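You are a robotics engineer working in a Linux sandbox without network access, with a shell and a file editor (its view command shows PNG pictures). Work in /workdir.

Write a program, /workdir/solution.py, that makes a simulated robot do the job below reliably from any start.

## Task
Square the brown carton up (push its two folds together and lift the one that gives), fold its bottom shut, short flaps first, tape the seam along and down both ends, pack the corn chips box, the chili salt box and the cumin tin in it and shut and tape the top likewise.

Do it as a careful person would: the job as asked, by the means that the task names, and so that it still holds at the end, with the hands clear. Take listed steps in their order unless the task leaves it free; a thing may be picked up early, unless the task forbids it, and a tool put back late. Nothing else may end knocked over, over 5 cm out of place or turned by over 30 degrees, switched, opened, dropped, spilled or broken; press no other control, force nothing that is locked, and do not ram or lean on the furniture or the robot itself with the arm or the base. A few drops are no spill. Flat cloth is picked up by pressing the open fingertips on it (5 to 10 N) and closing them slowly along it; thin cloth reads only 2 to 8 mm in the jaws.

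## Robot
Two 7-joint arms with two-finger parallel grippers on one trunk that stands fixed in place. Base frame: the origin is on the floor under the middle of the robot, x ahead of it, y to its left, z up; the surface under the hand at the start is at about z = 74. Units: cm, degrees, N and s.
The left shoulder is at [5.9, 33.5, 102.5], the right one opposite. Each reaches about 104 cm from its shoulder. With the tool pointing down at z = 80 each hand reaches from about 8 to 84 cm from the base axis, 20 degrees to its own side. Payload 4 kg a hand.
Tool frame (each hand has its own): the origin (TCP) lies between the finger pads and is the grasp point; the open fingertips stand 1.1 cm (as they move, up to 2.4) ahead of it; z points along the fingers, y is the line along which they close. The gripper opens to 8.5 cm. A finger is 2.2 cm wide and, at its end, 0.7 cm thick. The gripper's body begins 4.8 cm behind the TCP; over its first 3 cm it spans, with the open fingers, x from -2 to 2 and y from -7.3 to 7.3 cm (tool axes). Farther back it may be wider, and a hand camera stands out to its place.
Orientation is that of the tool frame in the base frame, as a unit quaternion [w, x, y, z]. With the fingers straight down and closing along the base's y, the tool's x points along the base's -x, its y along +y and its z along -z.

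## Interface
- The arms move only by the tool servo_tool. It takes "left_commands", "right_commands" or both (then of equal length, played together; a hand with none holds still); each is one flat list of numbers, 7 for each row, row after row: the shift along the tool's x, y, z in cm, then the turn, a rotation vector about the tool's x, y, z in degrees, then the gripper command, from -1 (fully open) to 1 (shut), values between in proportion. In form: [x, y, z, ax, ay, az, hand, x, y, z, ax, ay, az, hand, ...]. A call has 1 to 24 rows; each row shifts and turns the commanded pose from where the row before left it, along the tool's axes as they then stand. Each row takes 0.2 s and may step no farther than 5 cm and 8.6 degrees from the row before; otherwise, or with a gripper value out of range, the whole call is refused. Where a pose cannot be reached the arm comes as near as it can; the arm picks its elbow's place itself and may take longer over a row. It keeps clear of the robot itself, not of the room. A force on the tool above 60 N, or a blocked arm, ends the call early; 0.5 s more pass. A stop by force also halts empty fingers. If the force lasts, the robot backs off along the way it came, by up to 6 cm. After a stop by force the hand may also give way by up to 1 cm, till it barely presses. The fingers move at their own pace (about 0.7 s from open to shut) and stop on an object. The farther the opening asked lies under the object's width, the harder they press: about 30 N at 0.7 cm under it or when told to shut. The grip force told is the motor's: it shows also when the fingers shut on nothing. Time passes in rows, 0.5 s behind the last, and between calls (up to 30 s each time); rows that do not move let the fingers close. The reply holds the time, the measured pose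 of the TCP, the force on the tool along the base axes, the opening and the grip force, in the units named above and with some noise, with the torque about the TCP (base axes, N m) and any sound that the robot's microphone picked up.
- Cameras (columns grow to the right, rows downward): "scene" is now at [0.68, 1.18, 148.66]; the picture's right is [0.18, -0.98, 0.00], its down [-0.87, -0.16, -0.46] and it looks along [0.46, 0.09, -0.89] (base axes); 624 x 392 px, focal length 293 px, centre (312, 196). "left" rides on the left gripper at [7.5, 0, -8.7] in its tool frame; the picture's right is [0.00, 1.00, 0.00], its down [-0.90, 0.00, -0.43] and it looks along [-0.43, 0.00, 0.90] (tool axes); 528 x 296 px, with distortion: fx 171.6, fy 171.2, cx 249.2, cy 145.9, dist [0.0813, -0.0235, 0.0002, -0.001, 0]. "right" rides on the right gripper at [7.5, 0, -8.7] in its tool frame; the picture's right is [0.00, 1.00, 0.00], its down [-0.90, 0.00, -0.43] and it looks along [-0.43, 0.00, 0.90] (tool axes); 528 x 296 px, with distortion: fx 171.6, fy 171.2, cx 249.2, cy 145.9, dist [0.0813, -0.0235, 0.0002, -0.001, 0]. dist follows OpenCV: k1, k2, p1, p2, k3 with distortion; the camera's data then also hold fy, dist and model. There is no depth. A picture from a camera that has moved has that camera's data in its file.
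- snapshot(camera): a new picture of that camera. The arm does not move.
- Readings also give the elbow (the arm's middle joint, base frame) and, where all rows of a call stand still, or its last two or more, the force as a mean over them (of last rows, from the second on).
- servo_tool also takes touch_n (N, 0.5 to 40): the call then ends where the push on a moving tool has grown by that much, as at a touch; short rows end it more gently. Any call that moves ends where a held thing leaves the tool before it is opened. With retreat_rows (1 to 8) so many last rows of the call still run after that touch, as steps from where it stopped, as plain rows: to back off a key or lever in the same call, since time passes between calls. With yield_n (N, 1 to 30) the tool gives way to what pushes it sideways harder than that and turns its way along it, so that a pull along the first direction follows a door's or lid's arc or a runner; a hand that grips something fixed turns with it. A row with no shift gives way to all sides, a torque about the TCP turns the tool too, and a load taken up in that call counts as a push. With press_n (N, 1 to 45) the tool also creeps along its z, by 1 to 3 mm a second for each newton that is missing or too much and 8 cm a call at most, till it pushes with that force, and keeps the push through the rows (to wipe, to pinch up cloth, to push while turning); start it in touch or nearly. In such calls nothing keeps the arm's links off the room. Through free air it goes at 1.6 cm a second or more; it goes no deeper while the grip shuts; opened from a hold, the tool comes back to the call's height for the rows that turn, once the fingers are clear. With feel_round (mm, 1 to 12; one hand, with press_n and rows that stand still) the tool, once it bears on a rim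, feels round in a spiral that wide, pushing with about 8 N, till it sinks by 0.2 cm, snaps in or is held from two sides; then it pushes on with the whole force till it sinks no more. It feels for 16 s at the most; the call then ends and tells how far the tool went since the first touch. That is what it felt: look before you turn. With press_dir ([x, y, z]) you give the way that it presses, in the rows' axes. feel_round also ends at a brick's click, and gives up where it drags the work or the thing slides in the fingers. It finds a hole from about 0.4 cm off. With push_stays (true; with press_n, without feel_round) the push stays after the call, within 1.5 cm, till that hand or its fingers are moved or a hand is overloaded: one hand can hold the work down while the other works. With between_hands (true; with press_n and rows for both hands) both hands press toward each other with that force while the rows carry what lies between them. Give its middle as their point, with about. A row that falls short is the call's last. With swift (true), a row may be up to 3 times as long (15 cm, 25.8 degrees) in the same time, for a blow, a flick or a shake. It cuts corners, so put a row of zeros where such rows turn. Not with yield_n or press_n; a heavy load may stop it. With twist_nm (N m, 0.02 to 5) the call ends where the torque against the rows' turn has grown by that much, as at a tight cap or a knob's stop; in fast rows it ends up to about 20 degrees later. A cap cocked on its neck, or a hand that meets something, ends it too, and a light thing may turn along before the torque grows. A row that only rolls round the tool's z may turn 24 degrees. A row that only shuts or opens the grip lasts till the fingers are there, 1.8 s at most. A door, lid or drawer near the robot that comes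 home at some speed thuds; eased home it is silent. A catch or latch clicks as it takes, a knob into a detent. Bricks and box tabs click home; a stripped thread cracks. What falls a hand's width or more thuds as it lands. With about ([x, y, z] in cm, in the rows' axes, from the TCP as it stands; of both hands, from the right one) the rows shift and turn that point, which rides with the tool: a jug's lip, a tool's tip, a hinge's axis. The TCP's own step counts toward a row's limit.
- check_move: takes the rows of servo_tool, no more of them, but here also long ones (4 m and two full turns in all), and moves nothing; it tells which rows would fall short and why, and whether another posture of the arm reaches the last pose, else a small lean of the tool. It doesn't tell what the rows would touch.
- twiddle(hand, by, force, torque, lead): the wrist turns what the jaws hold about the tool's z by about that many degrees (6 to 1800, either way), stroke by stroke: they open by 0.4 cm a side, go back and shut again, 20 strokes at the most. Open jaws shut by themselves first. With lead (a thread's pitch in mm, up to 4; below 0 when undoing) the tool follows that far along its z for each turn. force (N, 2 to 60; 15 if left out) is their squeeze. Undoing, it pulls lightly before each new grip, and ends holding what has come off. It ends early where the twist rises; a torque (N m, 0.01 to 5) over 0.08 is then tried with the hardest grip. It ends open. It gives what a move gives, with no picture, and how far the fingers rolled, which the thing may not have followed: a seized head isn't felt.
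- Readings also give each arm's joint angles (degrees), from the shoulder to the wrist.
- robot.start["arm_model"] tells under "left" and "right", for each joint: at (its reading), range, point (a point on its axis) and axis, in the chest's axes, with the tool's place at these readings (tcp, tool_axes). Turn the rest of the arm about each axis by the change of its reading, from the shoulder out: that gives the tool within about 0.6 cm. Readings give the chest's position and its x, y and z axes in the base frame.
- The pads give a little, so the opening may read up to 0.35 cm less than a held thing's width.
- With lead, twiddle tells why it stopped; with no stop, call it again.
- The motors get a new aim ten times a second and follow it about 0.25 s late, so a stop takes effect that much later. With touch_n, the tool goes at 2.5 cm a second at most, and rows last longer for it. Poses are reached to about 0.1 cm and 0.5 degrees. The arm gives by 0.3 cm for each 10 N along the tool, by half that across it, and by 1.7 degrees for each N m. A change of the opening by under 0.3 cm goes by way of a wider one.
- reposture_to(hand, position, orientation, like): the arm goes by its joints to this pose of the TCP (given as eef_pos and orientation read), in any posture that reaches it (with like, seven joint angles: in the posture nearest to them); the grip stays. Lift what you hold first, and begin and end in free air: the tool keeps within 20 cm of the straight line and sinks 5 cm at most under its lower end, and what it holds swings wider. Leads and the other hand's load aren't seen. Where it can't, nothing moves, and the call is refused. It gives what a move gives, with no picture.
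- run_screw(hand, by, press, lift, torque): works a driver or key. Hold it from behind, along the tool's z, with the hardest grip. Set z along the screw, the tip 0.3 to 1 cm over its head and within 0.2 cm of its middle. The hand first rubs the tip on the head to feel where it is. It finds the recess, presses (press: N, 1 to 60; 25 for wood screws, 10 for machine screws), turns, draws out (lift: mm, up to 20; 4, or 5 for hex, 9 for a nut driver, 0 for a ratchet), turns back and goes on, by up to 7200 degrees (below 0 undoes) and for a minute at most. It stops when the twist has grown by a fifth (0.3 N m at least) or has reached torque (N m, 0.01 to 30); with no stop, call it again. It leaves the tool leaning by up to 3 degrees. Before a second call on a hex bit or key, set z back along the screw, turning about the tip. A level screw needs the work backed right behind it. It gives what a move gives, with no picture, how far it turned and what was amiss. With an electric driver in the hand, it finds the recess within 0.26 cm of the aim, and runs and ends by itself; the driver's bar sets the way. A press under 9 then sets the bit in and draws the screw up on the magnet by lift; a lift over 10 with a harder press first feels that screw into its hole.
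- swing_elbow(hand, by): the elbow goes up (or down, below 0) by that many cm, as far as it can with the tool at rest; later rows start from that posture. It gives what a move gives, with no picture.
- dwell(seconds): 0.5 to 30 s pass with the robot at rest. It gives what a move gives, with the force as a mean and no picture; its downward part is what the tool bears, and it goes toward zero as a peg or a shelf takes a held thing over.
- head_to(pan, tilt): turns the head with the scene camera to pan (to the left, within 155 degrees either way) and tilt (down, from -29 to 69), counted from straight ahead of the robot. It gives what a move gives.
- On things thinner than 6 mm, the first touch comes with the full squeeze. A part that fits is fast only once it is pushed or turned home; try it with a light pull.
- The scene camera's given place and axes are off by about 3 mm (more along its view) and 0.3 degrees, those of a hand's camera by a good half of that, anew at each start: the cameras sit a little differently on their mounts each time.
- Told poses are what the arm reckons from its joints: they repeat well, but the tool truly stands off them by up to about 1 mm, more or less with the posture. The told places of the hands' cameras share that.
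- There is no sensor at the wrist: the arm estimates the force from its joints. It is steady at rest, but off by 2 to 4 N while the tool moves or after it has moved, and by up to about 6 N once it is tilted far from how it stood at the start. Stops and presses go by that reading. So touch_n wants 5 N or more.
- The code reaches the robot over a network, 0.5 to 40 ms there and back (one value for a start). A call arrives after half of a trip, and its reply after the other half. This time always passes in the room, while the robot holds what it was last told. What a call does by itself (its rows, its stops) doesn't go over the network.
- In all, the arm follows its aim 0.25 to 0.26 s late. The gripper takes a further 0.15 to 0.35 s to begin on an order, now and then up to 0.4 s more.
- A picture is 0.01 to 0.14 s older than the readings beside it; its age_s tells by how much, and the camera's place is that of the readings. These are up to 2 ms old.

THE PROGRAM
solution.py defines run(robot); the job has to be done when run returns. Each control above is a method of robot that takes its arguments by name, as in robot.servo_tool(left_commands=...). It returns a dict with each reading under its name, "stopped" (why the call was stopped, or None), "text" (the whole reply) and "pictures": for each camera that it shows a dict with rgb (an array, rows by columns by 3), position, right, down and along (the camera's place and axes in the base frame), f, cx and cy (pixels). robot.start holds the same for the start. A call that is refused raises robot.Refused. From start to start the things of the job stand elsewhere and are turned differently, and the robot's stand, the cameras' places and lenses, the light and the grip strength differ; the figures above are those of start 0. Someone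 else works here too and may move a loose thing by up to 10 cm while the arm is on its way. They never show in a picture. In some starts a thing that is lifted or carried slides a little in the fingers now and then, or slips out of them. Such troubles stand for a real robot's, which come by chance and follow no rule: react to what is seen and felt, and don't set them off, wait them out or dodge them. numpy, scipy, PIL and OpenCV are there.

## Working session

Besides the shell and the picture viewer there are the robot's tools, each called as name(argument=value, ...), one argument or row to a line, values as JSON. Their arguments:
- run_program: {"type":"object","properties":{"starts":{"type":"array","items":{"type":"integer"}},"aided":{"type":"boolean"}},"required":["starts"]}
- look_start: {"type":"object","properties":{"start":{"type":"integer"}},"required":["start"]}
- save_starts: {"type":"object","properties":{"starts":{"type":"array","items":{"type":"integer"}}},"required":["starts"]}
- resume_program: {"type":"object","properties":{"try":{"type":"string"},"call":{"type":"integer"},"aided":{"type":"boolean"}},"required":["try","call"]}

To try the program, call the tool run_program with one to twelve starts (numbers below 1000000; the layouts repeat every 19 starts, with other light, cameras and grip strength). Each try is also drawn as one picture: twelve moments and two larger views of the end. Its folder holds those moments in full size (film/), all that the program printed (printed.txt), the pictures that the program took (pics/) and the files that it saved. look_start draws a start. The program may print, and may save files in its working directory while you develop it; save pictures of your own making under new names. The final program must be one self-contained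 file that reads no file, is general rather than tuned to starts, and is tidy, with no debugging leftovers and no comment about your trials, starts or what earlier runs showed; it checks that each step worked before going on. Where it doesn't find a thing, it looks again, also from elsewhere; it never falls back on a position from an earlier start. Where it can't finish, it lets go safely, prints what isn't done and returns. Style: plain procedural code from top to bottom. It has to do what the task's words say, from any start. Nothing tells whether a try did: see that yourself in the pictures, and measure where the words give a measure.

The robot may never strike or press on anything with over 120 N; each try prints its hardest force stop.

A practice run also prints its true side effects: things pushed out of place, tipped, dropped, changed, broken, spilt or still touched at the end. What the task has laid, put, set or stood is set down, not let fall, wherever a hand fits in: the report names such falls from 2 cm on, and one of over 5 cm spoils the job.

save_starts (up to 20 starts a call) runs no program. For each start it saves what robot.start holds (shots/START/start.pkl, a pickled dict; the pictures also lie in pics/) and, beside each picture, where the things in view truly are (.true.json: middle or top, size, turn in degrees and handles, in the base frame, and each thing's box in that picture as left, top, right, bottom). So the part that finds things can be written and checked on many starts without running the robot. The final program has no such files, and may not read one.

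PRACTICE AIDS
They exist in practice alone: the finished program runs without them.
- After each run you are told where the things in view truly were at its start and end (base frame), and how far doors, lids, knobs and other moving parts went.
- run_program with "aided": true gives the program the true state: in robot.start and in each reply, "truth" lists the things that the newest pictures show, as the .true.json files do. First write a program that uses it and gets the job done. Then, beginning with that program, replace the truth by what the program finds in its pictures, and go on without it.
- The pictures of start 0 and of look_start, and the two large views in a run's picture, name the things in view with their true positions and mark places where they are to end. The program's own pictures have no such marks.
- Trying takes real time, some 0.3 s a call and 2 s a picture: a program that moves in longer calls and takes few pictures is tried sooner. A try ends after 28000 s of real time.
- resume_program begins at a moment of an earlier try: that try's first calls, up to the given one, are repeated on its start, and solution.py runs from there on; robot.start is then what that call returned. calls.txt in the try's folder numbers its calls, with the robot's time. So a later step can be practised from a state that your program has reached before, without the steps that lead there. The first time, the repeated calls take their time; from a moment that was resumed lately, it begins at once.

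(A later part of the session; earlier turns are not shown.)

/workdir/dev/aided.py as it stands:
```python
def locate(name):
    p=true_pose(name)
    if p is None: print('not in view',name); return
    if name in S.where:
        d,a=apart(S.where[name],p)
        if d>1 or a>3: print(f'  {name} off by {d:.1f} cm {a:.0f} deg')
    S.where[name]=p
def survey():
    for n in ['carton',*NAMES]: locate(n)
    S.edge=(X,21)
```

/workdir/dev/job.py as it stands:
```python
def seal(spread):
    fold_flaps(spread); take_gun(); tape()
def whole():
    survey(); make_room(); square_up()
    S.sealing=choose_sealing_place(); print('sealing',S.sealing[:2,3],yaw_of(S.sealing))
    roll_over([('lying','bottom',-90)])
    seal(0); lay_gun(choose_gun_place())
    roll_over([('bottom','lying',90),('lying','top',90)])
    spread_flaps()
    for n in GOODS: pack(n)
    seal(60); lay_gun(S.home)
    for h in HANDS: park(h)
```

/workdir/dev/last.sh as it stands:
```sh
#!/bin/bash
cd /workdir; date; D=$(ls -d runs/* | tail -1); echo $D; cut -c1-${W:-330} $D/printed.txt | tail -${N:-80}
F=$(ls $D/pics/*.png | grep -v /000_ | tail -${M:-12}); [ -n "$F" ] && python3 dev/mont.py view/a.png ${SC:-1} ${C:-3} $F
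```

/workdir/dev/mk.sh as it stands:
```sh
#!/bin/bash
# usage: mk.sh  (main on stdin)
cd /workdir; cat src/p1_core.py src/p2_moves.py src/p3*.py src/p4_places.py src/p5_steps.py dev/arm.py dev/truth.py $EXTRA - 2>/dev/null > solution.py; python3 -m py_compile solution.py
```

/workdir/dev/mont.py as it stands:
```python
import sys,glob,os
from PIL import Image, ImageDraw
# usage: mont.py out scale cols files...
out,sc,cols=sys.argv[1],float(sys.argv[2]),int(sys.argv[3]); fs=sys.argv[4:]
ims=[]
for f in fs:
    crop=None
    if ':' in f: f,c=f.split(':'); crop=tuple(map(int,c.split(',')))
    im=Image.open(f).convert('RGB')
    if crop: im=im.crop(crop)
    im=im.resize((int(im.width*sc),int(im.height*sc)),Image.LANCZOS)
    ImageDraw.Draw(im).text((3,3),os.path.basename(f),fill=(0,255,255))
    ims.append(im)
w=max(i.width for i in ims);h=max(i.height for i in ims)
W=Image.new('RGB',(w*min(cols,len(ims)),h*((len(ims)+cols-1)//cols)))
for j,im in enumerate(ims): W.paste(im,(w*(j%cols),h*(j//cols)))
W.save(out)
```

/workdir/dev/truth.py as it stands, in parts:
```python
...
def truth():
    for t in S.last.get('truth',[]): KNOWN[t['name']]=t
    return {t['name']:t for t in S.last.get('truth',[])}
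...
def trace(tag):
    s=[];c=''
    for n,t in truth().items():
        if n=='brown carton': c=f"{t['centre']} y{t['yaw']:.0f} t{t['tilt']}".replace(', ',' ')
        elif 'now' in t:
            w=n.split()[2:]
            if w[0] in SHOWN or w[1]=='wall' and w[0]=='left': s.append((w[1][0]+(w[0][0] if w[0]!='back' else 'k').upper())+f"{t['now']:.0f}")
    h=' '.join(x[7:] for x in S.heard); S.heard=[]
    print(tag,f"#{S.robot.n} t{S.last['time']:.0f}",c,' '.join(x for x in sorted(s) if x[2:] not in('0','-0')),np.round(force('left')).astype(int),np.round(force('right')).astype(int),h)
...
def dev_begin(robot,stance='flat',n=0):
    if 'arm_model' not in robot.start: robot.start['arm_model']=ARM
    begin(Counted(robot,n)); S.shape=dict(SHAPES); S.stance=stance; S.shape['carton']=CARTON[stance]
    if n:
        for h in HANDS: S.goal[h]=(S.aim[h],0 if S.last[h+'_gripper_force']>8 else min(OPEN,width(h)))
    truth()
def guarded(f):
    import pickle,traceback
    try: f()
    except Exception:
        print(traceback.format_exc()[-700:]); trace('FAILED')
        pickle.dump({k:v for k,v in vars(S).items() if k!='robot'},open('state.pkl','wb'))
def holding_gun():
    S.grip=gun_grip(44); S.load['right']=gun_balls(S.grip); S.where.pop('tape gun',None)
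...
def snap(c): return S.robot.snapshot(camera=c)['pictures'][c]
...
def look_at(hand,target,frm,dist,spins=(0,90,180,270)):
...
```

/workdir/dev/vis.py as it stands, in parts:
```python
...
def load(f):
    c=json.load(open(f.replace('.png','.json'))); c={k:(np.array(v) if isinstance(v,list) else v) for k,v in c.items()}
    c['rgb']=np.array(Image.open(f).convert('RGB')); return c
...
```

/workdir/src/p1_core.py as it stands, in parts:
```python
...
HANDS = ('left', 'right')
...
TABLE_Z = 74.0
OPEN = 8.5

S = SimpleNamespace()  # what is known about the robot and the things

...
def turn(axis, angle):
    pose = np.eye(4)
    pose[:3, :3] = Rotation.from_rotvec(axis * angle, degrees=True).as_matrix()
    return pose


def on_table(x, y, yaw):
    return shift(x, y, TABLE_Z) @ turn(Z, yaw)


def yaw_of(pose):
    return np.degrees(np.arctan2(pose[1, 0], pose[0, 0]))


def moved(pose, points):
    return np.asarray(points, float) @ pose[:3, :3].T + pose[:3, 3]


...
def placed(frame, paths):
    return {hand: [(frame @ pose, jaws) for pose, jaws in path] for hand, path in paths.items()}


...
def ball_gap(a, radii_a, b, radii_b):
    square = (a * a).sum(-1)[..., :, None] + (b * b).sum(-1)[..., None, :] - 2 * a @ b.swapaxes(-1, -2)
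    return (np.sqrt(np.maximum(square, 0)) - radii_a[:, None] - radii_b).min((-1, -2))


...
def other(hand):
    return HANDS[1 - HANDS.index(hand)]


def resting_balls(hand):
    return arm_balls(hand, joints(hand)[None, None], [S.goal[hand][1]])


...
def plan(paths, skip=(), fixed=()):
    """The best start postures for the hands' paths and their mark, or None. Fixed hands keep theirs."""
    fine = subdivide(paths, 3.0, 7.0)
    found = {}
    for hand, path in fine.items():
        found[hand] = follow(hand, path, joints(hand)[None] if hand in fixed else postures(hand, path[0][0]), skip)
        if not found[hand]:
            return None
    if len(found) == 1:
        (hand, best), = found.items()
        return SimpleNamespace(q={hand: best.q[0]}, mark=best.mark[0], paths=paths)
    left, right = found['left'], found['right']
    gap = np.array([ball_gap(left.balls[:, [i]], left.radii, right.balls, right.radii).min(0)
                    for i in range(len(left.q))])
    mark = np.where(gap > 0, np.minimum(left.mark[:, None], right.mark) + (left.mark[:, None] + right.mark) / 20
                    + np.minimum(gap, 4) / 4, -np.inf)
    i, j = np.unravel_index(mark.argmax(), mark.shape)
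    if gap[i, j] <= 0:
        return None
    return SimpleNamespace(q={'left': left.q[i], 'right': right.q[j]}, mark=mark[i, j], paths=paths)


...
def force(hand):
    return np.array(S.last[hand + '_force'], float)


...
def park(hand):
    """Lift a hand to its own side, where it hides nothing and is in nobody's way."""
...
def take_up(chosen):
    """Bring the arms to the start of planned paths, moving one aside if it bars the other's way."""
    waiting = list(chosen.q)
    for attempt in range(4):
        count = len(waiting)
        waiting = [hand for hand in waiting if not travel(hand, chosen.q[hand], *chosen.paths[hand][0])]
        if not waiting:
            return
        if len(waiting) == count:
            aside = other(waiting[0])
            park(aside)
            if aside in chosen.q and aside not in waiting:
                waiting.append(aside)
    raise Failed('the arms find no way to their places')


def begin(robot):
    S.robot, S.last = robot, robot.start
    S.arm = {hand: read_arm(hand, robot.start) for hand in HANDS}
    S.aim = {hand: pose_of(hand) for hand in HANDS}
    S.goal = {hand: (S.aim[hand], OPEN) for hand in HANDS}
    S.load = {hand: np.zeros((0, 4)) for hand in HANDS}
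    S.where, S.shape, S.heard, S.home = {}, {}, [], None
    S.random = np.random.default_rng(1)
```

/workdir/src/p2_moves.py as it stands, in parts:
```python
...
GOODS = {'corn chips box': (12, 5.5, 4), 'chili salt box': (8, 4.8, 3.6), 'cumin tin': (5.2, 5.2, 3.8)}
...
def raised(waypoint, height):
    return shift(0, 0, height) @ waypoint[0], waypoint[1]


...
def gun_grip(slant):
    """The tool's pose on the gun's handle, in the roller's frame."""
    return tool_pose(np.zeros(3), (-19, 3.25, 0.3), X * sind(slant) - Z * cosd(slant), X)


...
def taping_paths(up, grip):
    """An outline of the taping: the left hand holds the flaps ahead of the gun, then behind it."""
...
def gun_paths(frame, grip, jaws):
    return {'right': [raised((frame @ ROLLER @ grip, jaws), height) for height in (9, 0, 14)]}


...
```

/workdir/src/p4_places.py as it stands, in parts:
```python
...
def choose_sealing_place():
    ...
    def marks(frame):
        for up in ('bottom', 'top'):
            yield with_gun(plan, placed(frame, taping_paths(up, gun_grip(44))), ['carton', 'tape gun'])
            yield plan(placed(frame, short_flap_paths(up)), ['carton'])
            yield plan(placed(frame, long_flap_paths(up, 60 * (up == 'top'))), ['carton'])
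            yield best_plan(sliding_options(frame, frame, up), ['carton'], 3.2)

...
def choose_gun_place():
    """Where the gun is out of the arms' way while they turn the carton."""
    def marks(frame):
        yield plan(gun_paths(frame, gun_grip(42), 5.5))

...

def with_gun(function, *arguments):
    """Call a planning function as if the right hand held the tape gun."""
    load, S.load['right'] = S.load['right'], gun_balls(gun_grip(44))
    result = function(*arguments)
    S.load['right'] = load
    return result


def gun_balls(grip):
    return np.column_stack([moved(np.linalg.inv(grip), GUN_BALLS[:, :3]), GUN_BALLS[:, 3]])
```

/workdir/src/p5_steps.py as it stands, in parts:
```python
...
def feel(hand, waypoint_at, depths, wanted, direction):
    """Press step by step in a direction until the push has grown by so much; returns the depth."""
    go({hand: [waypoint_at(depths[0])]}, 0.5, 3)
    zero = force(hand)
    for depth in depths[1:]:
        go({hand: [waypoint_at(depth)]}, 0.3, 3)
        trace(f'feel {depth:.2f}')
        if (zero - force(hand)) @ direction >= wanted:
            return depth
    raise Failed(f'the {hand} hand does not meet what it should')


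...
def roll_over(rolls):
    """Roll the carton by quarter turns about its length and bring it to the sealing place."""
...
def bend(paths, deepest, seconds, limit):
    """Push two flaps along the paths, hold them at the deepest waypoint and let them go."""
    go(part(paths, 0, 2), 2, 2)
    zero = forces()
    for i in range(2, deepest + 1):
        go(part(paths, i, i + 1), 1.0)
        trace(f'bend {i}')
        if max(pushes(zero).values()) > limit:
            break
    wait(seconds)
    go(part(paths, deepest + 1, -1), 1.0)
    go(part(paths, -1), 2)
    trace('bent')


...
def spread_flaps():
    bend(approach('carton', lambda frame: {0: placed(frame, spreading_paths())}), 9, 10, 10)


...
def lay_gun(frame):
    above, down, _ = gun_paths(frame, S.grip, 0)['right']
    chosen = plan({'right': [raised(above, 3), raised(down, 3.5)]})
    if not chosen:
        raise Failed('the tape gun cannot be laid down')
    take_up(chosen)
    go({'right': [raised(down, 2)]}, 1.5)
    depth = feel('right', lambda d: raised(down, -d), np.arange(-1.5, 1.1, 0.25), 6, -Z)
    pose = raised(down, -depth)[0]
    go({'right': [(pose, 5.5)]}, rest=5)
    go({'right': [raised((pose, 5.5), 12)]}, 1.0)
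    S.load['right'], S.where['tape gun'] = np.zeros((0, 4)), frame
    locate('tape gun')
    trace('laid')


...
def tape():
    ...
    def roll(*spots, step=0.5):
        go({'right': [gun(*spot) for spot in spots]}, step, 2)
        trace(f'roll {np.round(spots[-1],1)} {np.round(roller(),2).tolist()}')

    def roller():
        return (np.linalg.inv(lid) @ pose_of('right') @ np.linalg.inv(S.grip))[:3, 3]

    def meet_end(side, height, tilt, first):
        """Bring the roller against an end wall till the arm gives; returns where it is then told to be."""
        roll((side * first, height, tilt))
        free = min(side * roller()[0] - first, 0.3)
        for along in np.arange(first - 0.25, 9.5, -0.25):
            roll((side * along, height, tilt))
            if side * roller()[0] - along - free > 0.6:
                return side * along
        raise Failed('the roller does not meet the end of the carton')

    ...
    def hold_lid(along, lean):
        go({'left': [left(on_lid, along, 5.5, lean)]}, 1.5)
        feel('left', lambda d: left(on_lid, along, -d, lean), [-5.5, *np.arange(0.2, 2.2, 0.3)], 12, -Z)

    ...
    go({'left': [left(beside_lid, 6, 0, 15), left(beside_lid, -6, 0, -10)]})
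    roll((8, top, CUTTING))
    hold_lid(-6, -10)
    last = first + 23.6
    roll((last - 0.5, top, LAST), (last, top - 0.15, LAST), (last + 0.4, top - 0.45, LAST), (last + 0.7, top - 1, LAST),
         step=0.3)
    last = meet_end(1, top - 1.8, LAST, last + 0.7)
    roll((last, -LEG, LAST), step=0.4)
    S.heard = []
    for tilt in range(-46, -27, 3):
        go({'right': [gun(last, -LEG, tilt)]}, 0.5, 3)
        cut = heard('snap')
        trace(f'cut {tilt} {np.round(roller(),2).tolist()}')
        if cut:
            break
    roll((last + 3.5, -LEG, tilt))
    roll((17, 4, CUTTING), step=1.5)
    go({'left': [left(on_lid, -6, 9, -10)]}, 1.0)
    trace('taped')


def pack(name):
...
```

```bash
cd /workdir && grep -E "^roll" runs/045_start0/printed.txt | head -14 | cut -c1-150; python3 - <<'EOF'
p='src/p4_places.py'; s=open(p).read()
s=s.replace("yield plan(gun_paths(frame, gun_grip(42), 5.5))","yield plan_with(NO_LOAD, gun_paths(frame, gun_grip(42), 5.5), ['tape gun'])")
s=s.replace("yield with_gun(plan, placed(frame, taping_paths(up, gun_grip(44))), ['carton', 'tape gun'])","yield plan_with(gun_balls(gun_grip(44)), placed(frame, taping_paths(up, gun_grip(44))), ['carton', 'tape gun'])")
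i=s.index('def with_gun'); j=s.index('def gun_balls')
s=s[:i]+'''def plan_with(load, paths, skip):
    """Plan as if the right hand held this load."""
    held, S.load['right'] = S.load['right'], load
    found = plan(paths, skip)
    S.load['right'] = held
    return found


'''+s[j:]
open(p,'w').write(s)
p='src/p1_core.py'; s=open(p).read()
s=s.replace("OPEN = 8.5\n","OPEN = 8.5\nNO_LOAD = np.zeros((0, 4))\n").replace("{hand: np.zeros((0, 4)) for hand in HANDS}","{hand: NO_LOAD for hand in HANDS}")
open(p,'w').write(s)
p='src/p5_steps.py'; s=open(p).read()
s=s.replace("np.zeros((0, 4)), frame","NO_LOAD, frame")
s=s.replace("""    chosen = plan({'right': [raised(above, 3), raised(down, 3.5)]})""","""    chosen = plan_with(NO_LOAD, {'right': [raised(above, 3), down]}, [])""")
s=s.replace("""        roll((side * first, height, tilt))
        free = min(side * roller()[0] - first, 0.3)
        for along in np.arange(first - 0.25, 9.5, -0.25):
            roll((side * along, height, tilt))
            if side * roller()[0] - along - free > 0.6:""","""        for along in np.arange(first, 9.5, -0.2):
            roll((side * along, height, tilt))
            if side * roller()[0] - along > 0.6:""")
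s=s.replace("*np.arange(0.2, 2.2, 0.3)], 12, -Z)","*np.arange(0.5, 2.5, 0.3)], 16, -Z)")
s=s.replace("        trace(f'feel {depth:.2f}')\n","")
s=s.replace("""        if (zero - force(hand)) @ direction >= wanted:
""","""        if (zero - force(hand)) @ direction >= wanted:
            trace(f'felt {depth:.2f}')
""")
s=s.replace("        trace(f'bend {i}')\n","")
open(p,'w').write(s)
EOF
EXTRA="dev/aided.py dev/job.py" dev/mk.sh <<'EOF'
SHOWN=('left','front')
def run(robot):
    dev_begin(robot,'bottom',164); survey(); holding_gun(); S.where['leaflet']=on_table(75.8,-6.7,-99); S.home=on_table(47.4,-52.3,25)
    S.sealing=on_table(38,-15,-130)
    def job():
        g=choose_gun_place(); print(g[:2,3],yaw_of(g)); lay_gun(g)
        F=S.where['carton']; S.shape['carton']=[((-11.4,-7.9,0),(11.4,7.9,18))]
        for f in ((1,0,.8),(1,.7,1),(1,0,2)):
            if look_at('right',moved(F,(11,0,14)),moved(turn(Z,-130),f),22): break
        roll_over([('bottom','lying',90),('lying','top',90)])
        snap('scene')
        spread_flaps(); snap('scene')
    guarded(job)
EOF
```

```text
roll [-14.  -5. -12.] [-13.93, 0.02, -5.04] #126 t308 [31.5 -9.5 86.6] y-130 t90 wL90 [ 1  2 14] [ 2  1 -4] 
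roll [-13.4  -5.  -12. ] [-13.34, 0.01, -5.03] #127 t310 [31.5 -9.5 86.6] y-130 t90 wL90 [ 0  2 14] [ 1  1 -4] 
roll [-13.2  -5.  -12. ] [-13.15, 0.03, -5.03] #128 t311 [31.5 -9.5 86.6] y-130 t90 wL90 [ 0  2 14] [ 2  0 -4] 
roll [-12.9  -5.  -12. ] [-12.9, 0.0, -5.02] #129 t312 [31.5 -9.5 86.6] y-130 t90 wL90 [ 0  2 14] [ 2  0 -4] 
roll [-12.6  -5.  -12. ] [-12.68, 0.03, -5.01] #130 t313 [31.5 -9.5 86.6] y-130 t90 wL90 [ 0  2 14] [ 2  2 -5] 
roll [-12.4  -5.  -12. ] [-12.67, -0.0, -4.97] #131 t314 [31.5 -9.5 86.6] y-130 t90 wL90 [ 0  1 14] [ 2  2 -5] 
roll [-12.2  -5.  -12. ] [-12.61, 0.08, -4.98] #132 t315 [31.5 -9.6 86.6] y-130 t90 wL90 [ 0  1 14] [ 3  2 -6] 
roll [-11.9  -5.  -12. ] [-12.52, 0.11, -4.96] #133 t316 [31.5 -9.6 86.6] y-130 t90 wL90 [ 0  1 15] [ 4  4 -5] rip
roll [-10.6   1.7 -12. ] [-10.59, -0.04, 1.68] #134 t321 [31.6 -9.7 86.6] y-131 t90 wL91 [ 1 -1 13] [ 3  1 -4] rip
roll [ -5.   1. -12.] [-5.24, 0.06, 1.28] #141 t333 [31.6 -9.7 86.6] y-131 t90 wL91 [ 2 -1 12] [2 0 2] rip, rip
roll [  8.   1. -37.] [7.63, -0.0, 1.19] #146 t349 [31.6 -9.7 86.6] y-131 t90 wL91 [ 0  1 -1] [ 2  2 -1] rip, rip, rip rip, rip, rip
roll [ 12.4  -0.  -54. ] [12.54, 0.04, -0.32] #153 t369 [31.6 -9.8 86.6] y-131 t90 wL91 [ 0  2 11] [ 0  1 -6] rip, rip
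roll [ 12.4  -0.8 -54. ] [12.54, 0.01, -1.12] #154 t370 [31.6 -9.8 86.6] y-131 t90 wL91 [ 0  2 11] [-1  0 -5] 
roll [ 12.2  -0.8 -54. ] [12.49, -0.04, -1.23] #155 t372 [31.6 -9.8 86.6] y-131 t90 wL91 [ 0  1 11] [-3 -3 -6] rip
```

resume_program(
  try="045_start0",
  call=164,
  aided=true,
)

```text
start 0: the program ran to its end; ended at 648 s after 124 calls; force stops 0; side effects: none; picture: runs/046_start0/film.png
truly, at the start (base frame, cm): brown carton middle [39.3, -9.0, 74.2], turned -102.0 degrees; corn chips box middle [27.6, 12.2, 76.0], turned -76.0 degrees; brown carton inside top [35.0, -8.1, 81.8], turned -102.0 degrees; chili salt box middle [40.7, 17.2, 75.8], turned 5.0 degrees; cumin tin middle [50.2, 10.6, 75.9], turned -141.0 degrees; brown carton back top flap middle [44.9, -25.5, 75.1], turned to 0.0 degrees (shut 90.0, open 0.0); brown carton back wall middle [36.2, -23.7, 75.1], turned to 178.0 degrees (shut 90.0, open 0.0); brown carton front top flap middle [48.0, -10.9, 74.2], turned to 0.0 degrees (shut 90.0, open 0.0); brown carton left top flap middle [48.4, -7.4, 74.8], turned to 0.0 degrees (shut 90.0, open 0.0); brown carton left wall middle [40.1, -5.6, 74.8], turned to 2.0 degrees (shut 90.0, open 0.0); brown carton back bottom flap middle [27.5, -21.8, 75.1], turned to 0.0 degrees (shut 90.0, open 0.0); brown carton front bottom flap middle [30.7, -7.2, 74.2], turned to 0.0 degrees (shut 90.0, open 0.0); red tape gun middle [47.4, -52.3, 76.9], turned 25.0 degrees; carton leaflet middle [75.8, -6.7, 87.3], turned -99.0 degrees; brown carton left bottom flap middle [31.8, -3.8, 74.8], turned to 0.0 degrees (shut 90.0, open 0.0)
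truly, at the end (base frame, cm): brown carton middle [43.8, -19.9, 79.2], turned -129.0 degrees; corn chips box middle [27.6, 12.2, 76.0], turned -76.0 degrees; brown carton inside top [37.8, -15.1, 74.8], turned -129.0 degrees; chili salt box middle [40.7, 17.2, 75.8], turned 5.0 degrees; cumin tin middle [50.2, 10.6, 75.9], turned -141.0 degrees; brown carton front top flap middle [46.3, -21.9, 86.3], turned to -57.7 degrees (shut 90.0, open 0.0); brown carton back top flap middle [29.5, -8.0, 86.3], turned to -57.7 degrees (shut 90.0, open 0.0); brown carton right top flap middle [30.9, -23.7, 87.7], turned to 0.0 degrees (shut 90.0, open 0.0); brown carton left top flap middle [44.9, -6.2, 87.7], turned to -0.0 degrees (shut 90.0, open 0.0); brown carton back wall middle [32.0, -10.0, 79.2], turned to 88.8 degrees (shut 90.0, open 0.0); brown carton right wall middle [30.9, -23.7, 79.2], turned to 91.2 degrees (shut 90.0, open 0.0); brown carton left wall middle [44.9, -6.2, 79.2], turned to 91.2 degrees (shut 90.0, open 0.0); brown carton back bottom flap middle [35.0, -12.4, 74.2], turned to 90.0 degrees (shut 90.0, open 0.0); brown carton front bottom flap middle [40.8, -17.5, 74.2], turned to 90.3 degrees (shut 90.0, open 0.0); brown carton right bottom flap middle [33.4, -20.8, 74.6], turned to 90.9 degrees (shut 90.0, open 0.0); brown carton left bottom flap middle [42.4, -9.2, 74.6], turned to 90.0 degrees (shut 90.0, open 0.0)
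truly, parts that move: brown carton back top flap turns from 90 (shut) to 0 (open) degrees: 0 at the start, -97.7 to 1.9 on the way, -57.7 at the end; brown carton back wall turns from 90 (shut) to 0 (open) degrees: 178 at the start, 88.7 to 178 on the way, 88.8 at the end; brown carton front top flap turns from 90 (shut) to 0 (open) degrees: 0 at the start, -97.8 to 1.3 on the way, -57.7 at the end; brown carton left top flap turns from 90 (shut) to 0 (open) degrees: 0 at the start, 0 to 0 on the way, -0 at the end; brown carton left wall turns from 90 (shut) to 0 (open) degrees: 2 at the start, 2 to 91.2 on the way, 91.2 at the end; brown carton back bottom flap turns from 90 (shut) to 0 (open) degrees: 0 at the start, 0 to 90.4 on the way, 90 at the end; brown carton front bottom flap turns from 90 (shut) to 0 (open) degrees: 0 at the start, 0 to 90.4 on the way, 90.3 at the end; brown carton left bottom flap turns from 90 (shut) to 0 (open) degrees: 0 at the start, 0 to 91.4 on the way, 90 at the end
[ 50. -74.] 0.0
refused reposture_to it found no way there; nothing moved
felt 0.50 #179 t412 [31.7 -9.6 86.6] y-131 t90 bF90 bL91 [-1  1 -1] [2 2 2] 
laid #181 t419 [31.7 -9.6 86.6] y-131 t90 bF90 bL91 [ 2  1 -3] [ 3  0 -3] 
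squeezed #201 t468 [31.9 -9.5 86.7] y-132 t90 bF90 bL91 [ 7  5 -2] [-7 -4 -1] 
carried #202 t471 [34.4 -17.2 87.8] y-97 t90 bF90 bL91 [ 1 10 -2] [-1 -9 -2] 
slid #205 t476 [34.4 -17.3 86.6] y-96 t90 bF90 bL91 [-1  0 -1] [ 0  0 -3] 
squeezed #221 t510 [34.5 -17.2 86.6] y-97 t90 bF90 bL91 [-2 13  2] [ -1 -10   1] 
carried #223 t516 [42.0 -18.1 75.3] y-96 t1 bF90 bL91 [-2 10 -1] [ 1 -8 -1] 
rolled #226 t521 [42.0 -18.1 74.2] y-96 t0 bF90 bL91 tF1 [-2 -1  0] [ 2  0 -2] 
squeezed #235 t540 [42.1 -18.3 74.2] y-96 t0 bF90 bL91 tF1 [-2 14  0] [  3 -10  -2] 
carried #237 t546 [49.8 -19.0 80.4] y-96 t90 bF90 bL91 tF1 [-1 10 -1] [ 2 -9 -2] 
rolled #240 t550 [49.6 -19.0 79.2] y-96 t90 bF90 bL90 tF1 [-1  0  0] [ 2  0 -2] 
squeezed #253 t580 [49.7 -18.9 79.2] y-95 t90 bF90 bL90 tF1 [ 0 12  2] [  2 -10  -3] 
carried #254 t583 [44.0 -19.9 80.4] y-129 t90 bF90 bL90 tF1 [ 4  9 -3] [-4 -7 -2] 
slid #257 t588 [43.8 -20.1 79.2] y-129 t90 bF90 bL90 tF1 [ 0  1 -2] [ 2  0 -2] 
bent #287 t648 [43.8 -19.9 79.2] y-129 t90 bF90 bL90 tF-58 wL91 [ 0 -1 -2] [-1 -1 -1]
```

```bash
cd /workdir && N=1 SC=1.4 C=2 dev/last.sh
```

```text
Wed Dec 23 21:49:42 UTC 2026
runs/046_start0
bent #287 t648 [43.8 -19.9 79.2] y-129 t90 bF90 bL90 tF-58 wL91 [ 0 -1 -2] [-1 -1 -1] 
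```

View /workdir/view/a.png

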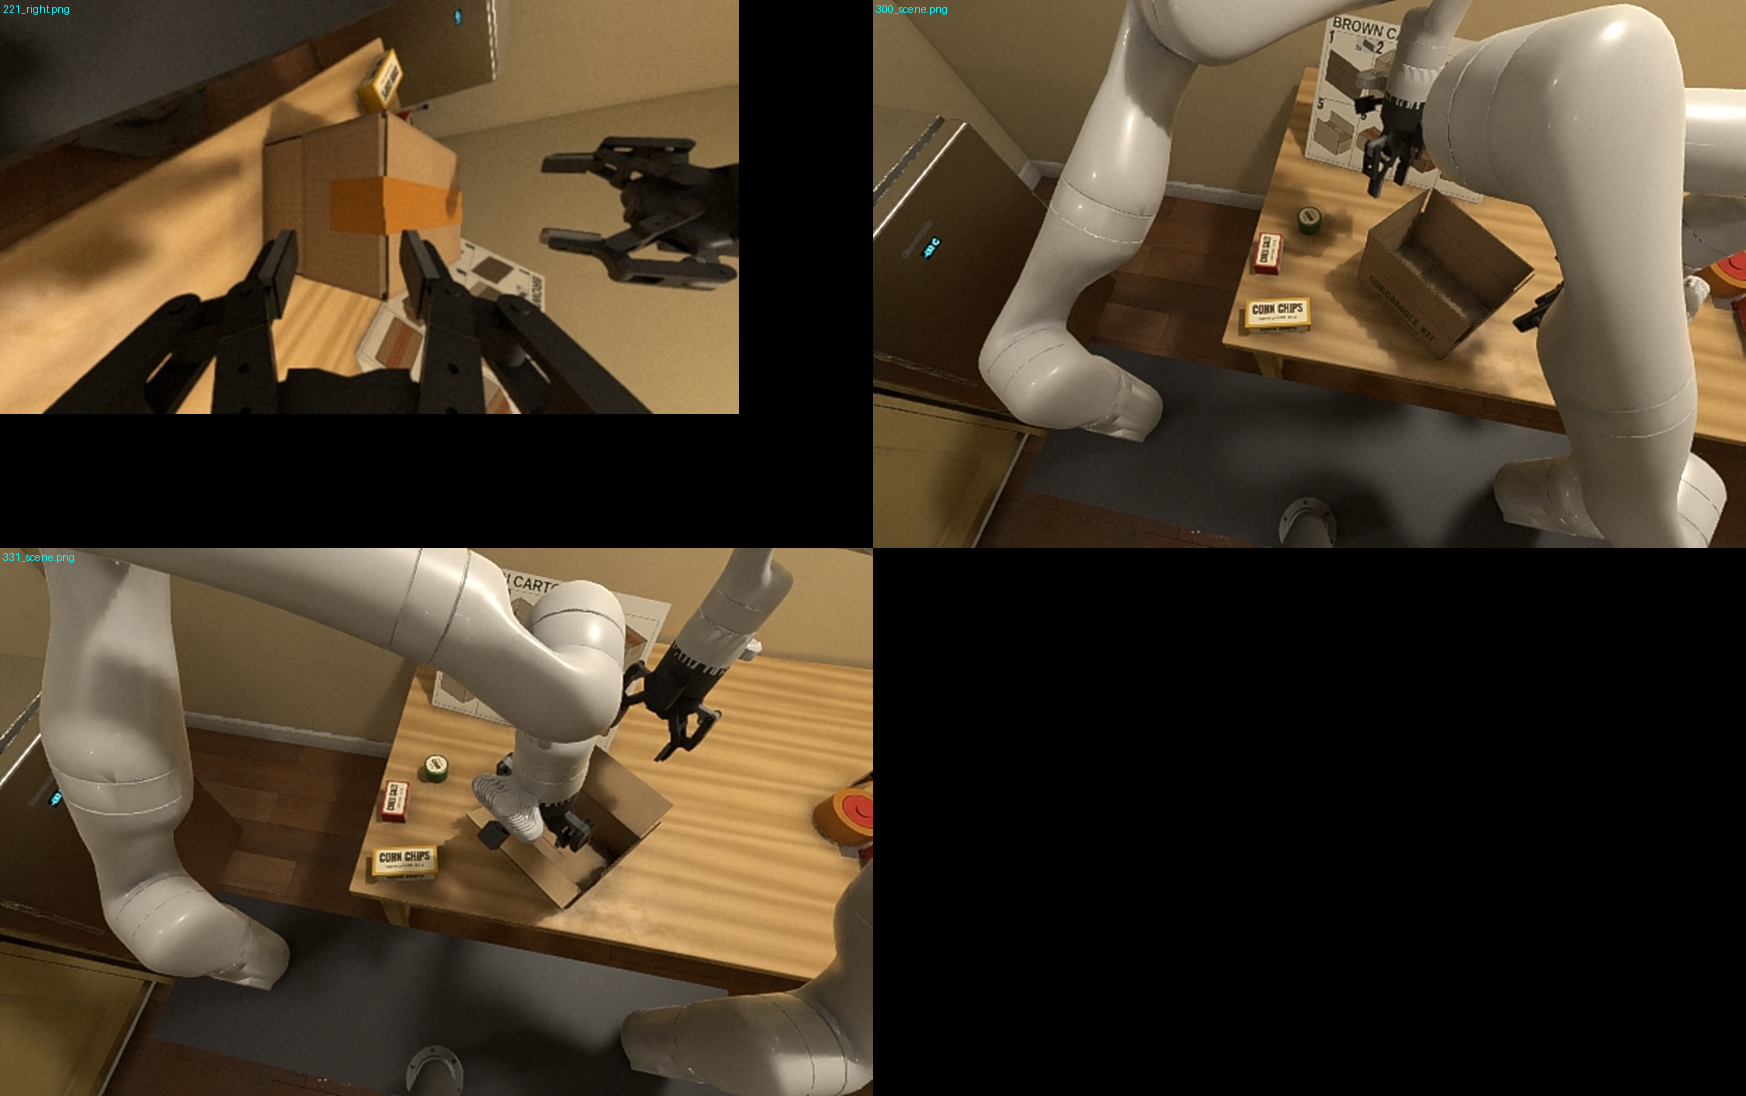

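```bash
cd /workdir && EXTRA="dev/aided.py dev/job.py" dev/mk.sh <<'EOF'
SHOWN=('left','front','back','right')
def run(robot):
    dev_begin(robot,'top',287); survey(); S.where['leaflet']=on_table(75.8,-6.7,-99); S.home=on_table(47.4,-52.3,25); S.where['tape gun']=on_table(50,-74,0)
    S.sealing=on_table(38,-15,-130)
    def job():
        for n in GOODS: pack(n)
        snap('left'); snap('scene')
        seal(60); lay_gun(S.home)
        for h in HANDS: park(h)
        snap('scene')
    guarded(job)
EOF
```

```text
(no output)
```

resume_program(
  try="046_start0",
  call=287,
  aided=true,
)

```text
start 0: the program ran to its end; ended at 766 s after 45 calls; force stops 0; side effects: kit cumin is still touched; picture: runs/047_start0/film.png
truly, at the start (base frame, cm): brown carton middle [39.3, -9.0, 74.2], turned -102.0 degrees; corn chips box middle [27.6, 12.2, 76.0], turned -76.0 degrees; brown carton inside top [35.0, -8.1, 81.8], turned -102.0 degrees; chili salt box middle [40.7, 17.2, 75.8], turned 5.0 degrees; cumin tin middle [50.2, 10.6, 75.9], turned -141.0 degrees; brown carton back top flap middle [44.9, -25.5, 75.1], turned to 0.0 degrees (shut 90.0, open 0.0); brown carton back wall middle [36.2, -23.7, 75.1], turned to 178.0 degrees (shut 90.0, open 0.0); brown carton front top flap middle [48.0, -10.9, 74.2], turned to 0.0 degrees (shut 90.0, open 0.0); brown carton left top flap middle [48.4, -7.4, 74.8], turned to 0.0 degrees (shut 90.0, open 0.0); brown carton left wall middle [40.1, -5.6, 74.8], turned to 2.0 degrees (shut 90.0, open 0.0); brown carton back bottom flap middle [27.5, -21.8, 75.1], turned to 0.0 degrees (shut 90.0, open 0.0); brown carton front bottom flap middle [30.7, -7.2, 74.2], turned to 0.0 degrees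 (shut 90.0, open 0.0); red tape gun middle [47.4, -52.3, 76.9], turned 25.0 degrees; carton leaflet middle [75.8, -6.7, 87.3], turned -99.0 degrees; brown carton left bottom flap middle [31.8, -3.8, 74.8], turned to 0.0 degrees (shut 90.0, open 0.0)
truly, at the end (base frame, cm): brown carton middle [43.9, -20.1, 79.2], turned -129.0 degrees; corn chips box middle [38.0, -15.2, 76.4], turned -39.0 degrees; chili salt box middle [35.9, -13.4, 80.2], turned 141.0 degrees; cumin tin middle [40.5, -19.0, 96.0], turned 7.0 degrees; brown carton front top flap middle [46.4, -22.2, 86.3], turned to -57.7 degrees (shut 90.0, open 0.0); brown carton right top flap middle [31.0, -23.9, 87.7], turned to 0.0 degrees (shut 90.0, open 0.0); brown carton left top flap middle [45.1, -6.5, 87.7], turned to -0.0 degrees (shut 90.0, open 0.0); brown carton back top flap middle [29.7, -8.2, 86.4], turned to -57.5 degrees (shut 90.0, open 0.0); brown carton right wall middle [31.0, -23.8, 79.2], turned to 91.2 degrees (shut 90.0, open 0.0); brown carton back wall middle [32.2, -10.2, 79.2], turned to 88.8 degrees (shut 90.0, open 0.0); brown carton left wall middle [45.1, -6.5, 79.2], turned to 91.2 degrees (shut 90.0, open 0.0); brown carton front bottom flap middle [41.0, -17.7, 74.2], turned to 90.2 degrees (shut 90.0, open 0.0); brown carton right bottom flap middle [33.5, -20.9, 74.6], turned to 90.9 degrees (shut 90.0, open 0.0); brown carton back bottom flap middle [35.2, -12.6, 74.2], turned to 90.0 degrees (shut 90.0, open 0.0); brown carton left bottom flap middle [42.6, -9.4, 74.6], turned to 89.9 degrees (shut 90.0, open 0.0); carton leaflet middle [75.8, -6.7, 87.3], turned -99.0 degrees
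truly, parts that move: brown carton back top flap turns from 90 (shut) to 0 (open) degrees: 0 at the start, -57.6 to 0 on the way, -57.5 at the end; brown carton back wall turns from 90 (shut) to 0 (open) degrees: 178 at the start, 88.7 to 178 on the way, 88.8 at the end; brown carton front top flap turns from 90 (shut) to 0 (open) degrees: 0 at the start, -97.8 to 0.8 on the way, -57.7 at the end; brown carton left top flap turns from 90 (shut) to 0 (open) degrees: 0 at the start, 0 to 0 on the way, -0 at the end; brown carton left wall turns from 90 (shut) to 0 (open) degrees: 2 at the start, 2 to 91.3 on the way, 91.2 at the end; brown carton back bottom flap turns from 90 (shut) to 0 (open) degrees: 0 at the start, 0 to 90.4 on the way, 90 at the end; brown carton front bottom flap turns from 90 (shut) to 0 (open) degrees: 0 at the start, 0 to 90.4 on the way, 90.2 at the end; brown carton left bottom flap turns from 90 (shut) to 0 (open) degrees: 0 at the start, 0 to 91.4 on the way, 89.9 at the end
not in view tape gun
carried 5.39 #294 t668 [43.9 -20.1 79.2] y-129 t90 bF90 bK90 bL90 bR91 tF-58 tK-58 wK89 wL91 wR91 [-1  0 -3] [ 2  0 -2] 
felt 0.30 #301 t680 [43.9 -20.1 79.2] y-129 t90 bF90 bK90 bL90 bR91 tF-58 tK-58 wK89 wL91 wR91 [-1  0  1] [ 3  0 -2] 
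packed #303 t687 [43.9 -20.1 79.2] y-129 t90 bF90 bK90 bL90 bR91 tF-58 tK-58 wK89 wL91 wR91 [ 0  0 -1] [ 1  1 -1] 
refused reposture_to it found no way there; nothing moved
carried 4.8 #315 t720 [43.9 -20.1 79.2] y-129 t90 bF90 bK90 bL90 bR91 tF-58 tK-58 wK89 wL91 wR91 [ 0  1 -1] [ 0  1 -2] 
felt 0.30 #322 t732 [43.9 -20.1 79.2] y-129 t90 bF90 bK90 bL90 bR91 tF-58 tK-58 wK89 wL91 wR91 [-1  1  1] [1 1 0] 
packed #324 t739 [43.9 -20.1 79.2] y-129 t90 bF90 bK90 bL90 bR91 tF-58 tK-58 wK89 wL91 wR91 [-1  0 -1] [ 2  0 -1] 
carried 5.12 #331 t762 [43.9 -20.1 79.2] y-129 t90 bF90 bK90 bL90 bR91 tF-58 tK-58 wK89 wL91 wR91 [-23  29  -8] [ 24 -28   6] 
STOP servo_tool stopped in row 12 (left hand): the arm was blocked (hand on the other arm); the commanded pose is now the measured one
Traceback (most recent call last):
  File "solution.py", line 1122, in guarded
    try: f()
         ~^^
  File "solution.py", line 1171, in job
    for n in GOODS: pack(n)
                    ~~~~^^^
  File "solution.py", line 1064, in pack
    go({'left': [raised(path[7], 2)]}, 1.0)
    ~~^^^^^^^^^^^^^^^^^^^^^^^^^^^^^^^^^^^^^
  File "solution.py", line 385, in go
    raise Failed(S.last['stopped'] or 'a pose is out of reach')
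<run_path>.Failed: stopped in row 12 (left hand): the arm was blocked (hand on the other arm); the commanded pose is now the measured one

FAILED #332 t766 [43.9 -20.1 79.2] y-129 t90 bF90 bK90 bL90 bR91 tF-58 tK-58 wK89 wL91 wR91 [ 0 -1  4] [ 0  0 -4]
```

```bash
cd /workdir && python3 - <<'EOF'
p='src/p1_core.py'; s=open(p).read()
s=s.replace("return SimpleNamespace(q={hand: best.q[0]}, mark=best.mark[0], paths=paths)","return SimpleNamespace(q={hand: best.q[0]}, mark=best.mark[0], paths=paths, swept=(best.balls[:, 0], best.radii))")
s=s.replace("""    waiting = list(chosen.q)
    for attempt in range(4):""","""    waiting = list(chosen.q)
    if len(waiting) == 1 and ball_gap(*chosen.swept, *resting_balls(other(waiting[0]))).min() < 4:
        park(other(waiting[0]))
    for _ in range(4):""")
open(p,'w').write(s)
p='dev/truth.py'; s=open(p).read()
s=s.replace("if w[0] in SHOWN or w[1]=='wall' and w[0]=='left'","if w[0] in SHOWN and w[1]==S.stance or w[1]=='wall' and w[0]=='left'")
open(p,'w').write(s)
p='src/p5_steps.py'; s=open(p).read()
s=s.replace("""        trace(f'roll {np.round(spots[-1],1)} {np.round(roller(),2).tolist()}')\n""","")
s=s.replace("""            if side * roller()[0] - along > 0.6:
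""","""            if side * roller()[0] - along > 0.6:
                trace(f'end {along:.1f} {np.round(roller(),2).tolist()}')
""")
s=s.replace("""        trace(f'cut {tilt} {np.round(roller(),2).tolist()}')
        if cut:
            break
""","""        if cut:
            break
    trace(f'cut {tilt} {np.round(roller(),2).tolist()}')
""")
s=s.replace("""    S.heard = []
    for tilt""","""    trace('leg')
    S.heard = []
    for tilt""")
open(p,'w').write(s)
EOF
EXTRA="dev/aided.py dev/job.py" dev/mk.sh <<'EOF'
SHOWN=('left','front','back','right')
def run(robot):
    dev_begin(robot,'top',324); survey(); S.where['leaflet']=on_table(75.8,-6.7,-99); S.home=on_table(47.4,-52.3,25); S.where['tape gun']=on_table(50,-74,0)
    S.sealing=on_table(38,-15,-130); S.where.pop('chili salt box',0); S.where.pop('corn chips box',0)
    def job():
        pack('cumin tin')
        snap('left'); snap('scene')
        seal(60); lay_gun(S.home)
        for h in HANDS: park(h)
        snap('scene')
    guarded(job)
EOF
```

```text
(no output)
```

resume_program(
  try="047_start0",
  call=324,
  aided=true,
)

```text
start 0: the program ran to its end; ended at 1068 s after 153 calls; force stops 0; side effects: none; picture: runs/048_start0/film.png
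truly, at the start (base frame, cm): brown carton middle [39.3, -9.0, 74.2], turned -102.0 degrees; corn chips box middle [27.6, 12.2, 76.0], turned -76.0 degrees; brown carton inside top [35.0, -8.1, 81.8], turned -102.0 degrees; chili salt box middle [40.7, 17.2, 75.8], turned 5.0 degrees; cumin tin middle [50.2, 10.6, 75.9], turned -141.0 degrees; brown carton back top flap middle [44.9, -25.5, 75.1], turned to 0.0 degrees (shut 90.0, open 0.0); brown carton back wall middle [36.2, -23.7, 75.1], turned to 178.0 degrees (shut 90.0, open 0.0); brown carton front top flap middle [48.0, -10.9, 74.2], turned to 0.0 degrees (shut 90.0, open 0.0); brown carton left top flap middle [48.4, -7.4, 74.8], turned to 0.0 degrees (shut 90.0, open 0.0); brown carton left wall middle [40.1, -5.6, 74.8], turned to 2.0 degrees (shut 90.0, open 0.0); brown carton back bottom flap middle [27.5, -21.8, 75.1], turned to 0.0 degrees (shut 90.0, open 0.0); brown carton front bottom flap middle [30.7, -7.2, 74.2], turned to 0.0 degrees (shut 90.0, open 0.0); red tape gun middle [47.4, -52.3, 76.9], turned 25.0 degrees; carton leaflet middle [75.8, -6.7, 87.3], turned -99.0 degrees; brown carton left bottom flap middle [31.8, -3.8, 74.8], turned to 0.0 degrees (shut 90.0, open 0.0)
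truly, at the end (base frame, cm): brown carton middle [44.1, -20.0, 79.2], turned -128.0 degrees; corn chips box middle [38.0, -15.1, 76.3], turned -38.0 degrees; chili salt box middle [35.9, -13.5, 80.1], turned 143.0 degrees; cumin tin middle [41.3, -17.6, 80.2], turned 7.0 degrees; red tape gun middle [47.6, -52.3, 76.9], turned 25.0 degrees; brown carton right top flap middle [33.6, -21.0, 83.8], turned to 92.2 degrees (shut 90.0, open 0.0); brown carton right wall middle [31.2, -24.0, 79.2], turned to 91.0 degrees (shut 90.0, open 0.0); brown carton front top flap middle [41.1, -17.6, 84.3], turned to 90.4 degrees (shut 90.0, open 0.0); brown carton right bottom flap middle [33.7, -21.0, 74.6], turned to 90.7 degrees (shut 90.0, open 0.0); brown carton back top flap middle [35.2, -12.7, 84.3], turned to 90.4 degrees (shut 90.0, open 0.0); brown carton front bottom flap middle [41.1, -17.6, 74.2], turned to 90.0 degrees (shut 90.0, open 0.0)
truly, parts that move: brown carton back top flap turns from 90 (shut) to 0 (open) degrees: 0 at the start, -58.9 to 90.4 on the way, 90.4 at the end; brown carton back wall turns from 90 (shut) to 0 (open) degrees: 178 at the start, 88.8 to 178 on the way, 89 at the end; brown carton front top flap turns from 90 (shut) to 0 (open) degrees: 0 at the start, -59 to 90.4 on the way, 90.4 at the end; brown carton left top flap turns from 90 (shut) to 0 (open) degrees: 0 at the start, 0 to 151.4 on the way, 91.8 at the end; brown carton left wall turns from 90 (shut) to 0 (open) degrees: 2 at the start, 2 to 91.2 on the way, 91 at the end; brown carton back bottom flap turns from 90 (shut) to 0 (open) degrees: 0 at the start, 0 to 90 on the way, 90 at the end; brown carton front bottom flap turns from 90 (shut) to 0 (open) degrees: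 0 at the start, 0 to 90.3 on the way, 90 at the end; brown carton left bottom flap turns from 90 (shut) to 0 (open) degrees: 0 at the start, 0 to 90 on the way, 89.7 at the end
not in view tape gun
not in view leaflet
carried 5.12 #331 t766 [43.9 -20.1 79.2] y-129 t90 tF-58 tK-58 wL91 [ 0 -1 -3] [ 2  0 -2] 
felt 0.30 #338 t778 [43.9 -20.1 79.2] y-129 t90 tF-58 tK-58 wL91 [0 0 3] [ 2  1 -2] 
packed #340 t785 [43.9 -20.1 79.2] y-129 t90 tF-58 tK-58 wL91 [0 1 0] [ 3  1 -2] 
bent #365 t836 [44.1 -20.0 79.2] y-128 t90 tF-58 tK-58 tL92 tR92 wL91 [ 0  0 -2] [ 0  0 -2] 
bent #393 t897 [44.1 -20.0 79.2] y-128 t90 tF50 tK51 tL92 tR92 wL91 [-2  0 -1] [ 1  2 -3] 
gun #400 t914 [44.1 -20.0 79.2] y-128 t90 tF50 tK51 tL92 tR92 wL91 [-1 -1  0] [ 2  2 -7] 
felt 1.40 #414 t942 [44.1 -20.0 79.2] y-128 t90 tF90 tK90 tL92 tR92 [ 1  3 16] [ 1  0 -6] 
end 11.8 [-12.49, 0.05, -4.94] #424 t954 [44.1 -20.0 79.2] y-128 t90 tF90 tK90 tL92 tR92 [ 0  4 16] [ 3  4 -8] rip
felt -1.10 #430 t966 [44.1 -20.0 79.2] y-128 t90 tF90 tK90 tL92 tR92 [ 0  4 15] [0 1 1] rip, rip rip
felt 1.10 #441 t997 [44.1 -20.0 79.2] y-128 t90 tF90 tK90 tL92 tR92 wL91 [-3  5 17] [ 2  1 -2] rip, rip rip, rip, rip rip, rip, rip
end 11.7 [12.39, -0.07, -1.34] #448 t1012 [44.1 -20.0 79.2] y-128 t90 tF90 tK90 tL92 tR92 wL91 [-2  4 16] [-4 -4 -4] rip rip
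leg #449 t1015 [44.1 -20.0 79.2] y-128 t90 tF90 tK90 tL92 tR92 wL91 [-3  5 16] [-3 -5 -3] rip, snap, rip
cut -43 [12.29, -0.11, -5.54] #451 t1019 [44.1 -20.0 79.2] y-128 t90 tF90 tK90 tL92 tR92 wL91 [-2  4 16] [-2 -3 -6] snap
taped #454 t1026 [44.1 -20.0 79.2] y-128 t90 tF90 tK90 tL92 tR92 wL91 [ 0  2 -3] [ 1 -4 -6] 
felt 0.25 #466 t1045 [44.1 -20.0 79.2] y-128 t90 tF90 tK90 tL92 tR92 wL91 [ 0  1 -1] [2 0 0] 
laid #468 t1051 [44.1 -20.0 79.2] y-128 t90 tF90 tK90 tL92 tR92 wL91 [ 0  0 -2] [ 3  1 -2]
```

```bash
cd /workdir && tail -2 runs/048_start0/calls.txt; EXTRA="dev/aided.py dev/job.py" dev/mk.sh <<'EOF'
SHOWN=()
def run(robot):
    dev_begin(robot,'top',477); survey(); S.where['leaflet']=on_table(75.8,-6.7,-99)
    def job():
        F=S.where['carton']; S.shape['carton']=[((-11.4,-7.9,0),(11.4,7.9,11))]
        for f in ((1,0,.8),(1,.7,1),(1,0,2)):
            if look_at('right',moved(F,(11,0,8)),moved(turn(Z,-130),f),18,(0,180,90,270)): break
    guarded(job)
EOF
```

```text
476 1067.8 s reposture_to
477 1067.8 s snapshot
```

resume_program(
  try="048_start0",
  call=477,
  aided=true,
)

```text
start 0: the program ran to its end; ended at 1077 s after 5 calls; force stops 0; side effects: none; picture: runs/049_start0/film.png
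truly, at the start (base frame, cm): brown carton middle [39.3, -9.0, 74.2], turned -102.0 degrees; corn chips box middle [27.6, 12.2, 76.0], turned -76.0 degrees; brown carton inside top [35.0, -8.1, 81.8], turned -102.0 degrees; chili salt box middle [40.7, 17.2, 75.8], turned 5.0 degrees; cumin tin middle [50.2, 10.6, 75.9], turned -141.0 degrees; brown carton back top flap middle [44.9, -25.5, 75.1], turned to 0.0 degrees (shut 90.0, open 0.0); brown carton back wall middle [36.2, -23.7, 75.1], turned to 178.0 degrees (shut 90.0, open 0.0); brown carton front top flap middle [48.0, -10.9, 74.2], turned to 0.0 degrees (shut 90.0, open 0.0); brown carton left top flap middle [48.4, -7.4, 74.8], turned to 0.0 degrees (shut 90.0, open 0.0); brown carton left wall middle [40.1, -5.6, 74.8], turned to 2.0 degrees (shut 90.0, open 0.0); brown carton back bottom flap middle [27.5, -21.8, 75.1], turned to 0.0 degrees (shut 90.0, open 0.0); brown carton front bottom flap middle [30.7, -7.2, 74.2], turned to 0.0 degrees (shut 90.0, open 0.0); red tape gun middle [47.4, -52.3, 76.9], turned 25.0 degrees; carton leaflet middle [75.8, -6.7, 87.3], turned -99.0 degrees; brown carton left bottom flap middle [31.8, -3.8, 74.8], turned to 0.0 degrees (shut 90.0, open 0.0)
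truly, at the end (base frame, cm): brown carton middle [44.1, -20.0, 79.2], turned -128.0 degrees; corn chips box middle [38.0, -15.1, 76.3], turned -38.0 degrees; chili salt box middle [35.9, -13.5, 80.1], turned 143.0 degrees; cumin tin middle [41.3, -17.6, 80.2], turned 7.0 degrees; brown carton right wall middle [31.2, -24.0, 79.2], turned to 91.0 degrees (shut 90.0, open 0.0); brown carton right top flap middle [33.6, -21.0, 83.8], turned to 92.2 degrees (shut 90.0, open 0.0); brown carton right bottom flap middle [33.7, -21.0, 74.6], turned to 90.7 degrees (shut 90.0, open 0.0); brown carton front top flap middle [41.1, -17.6, 84.3], turned to 90.4 degrees (shut 90.0, open 0.0); brown carton back top flap middle [35.2, -12.7, 84.3], turned to 90.4 degrees (shut 90.0, open 0.0); brown carton front bottom flap middle [41.1, -17.6, 74.2], turned to 90.0 degrees (shut 90.0, open 0.0); brown carton back wall middle [32.1, -10.3, 79.2], turned to 89.0 degrees (shut 90.0, open 0.0); brown carton back bottom flap middle [35.2, -12.7, 74.2], turned to 90.0 degrees (shut 90.0, open 0.0); brown carton left top flap middle [42.6, -9.3, 83.8], turned to 91.8 degrees (shut 90.0, open 0.0); brown carton left bottom flap middle [42.6, -9.3, 74.5], turned to 89.7 degrees (shut 90.0, open 0.0); brown carton left wall middle [45.0, -6.3, 79.2], turned to 91.0 degrees (shut 90.0, open 0.0); red tape gun middle [47.6, -52.3, 76.9], turned 25.0 degrees
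truly, parts that move: brown carton back top flap turns from 90 (shut) to 0 (open) degrees: 0 at the start, -58.9 to 90.4 on the way, 90.4 at the end; brown carton back wall turns from 90 (shut) to 0 (open) degrees: 178 at the start, 88.8 to 178 on the way, 89 at the end; brown carton front top flap turns from 90 (shut) to 0 (open) degrees: 0 at the start, -59 to 90.4 on the way, 90.4 at the end; brown carton left top flap turns from 90 (shut) to 0 (open) degrees: 0 at the start, 0 to 151.4 on the way, 91.8 at the end; brown carton left wall turns from 90 (shut) to 0 (open) degrees: 2 at the start, 2 to 91.2 on the way, 91 at the end; brown carton back bottom flap turns from 90 (shut) to 0 (open) degrees: 0 at the start, 0 to 90 on the way, 90 at the end; brown carton front bottom flap turns from 90 (shut) to 0 (open) degrees: 0 at the start, 0 to 90.2 on the way, 90 at the end; brown carton left bottom flap turns from 90 (shut) to 0 (open) degrees: 0 at the start, 0 to 89.9 on the way, 89.7 at the end
not in view leaflet
```

```bash
cd /workdir && python3 dev/mont.py view/a.png 1.5 2 $(ls runs/04[89]_start0/pics/*.png | grep -v /000_)
```

```text
(no output)
```

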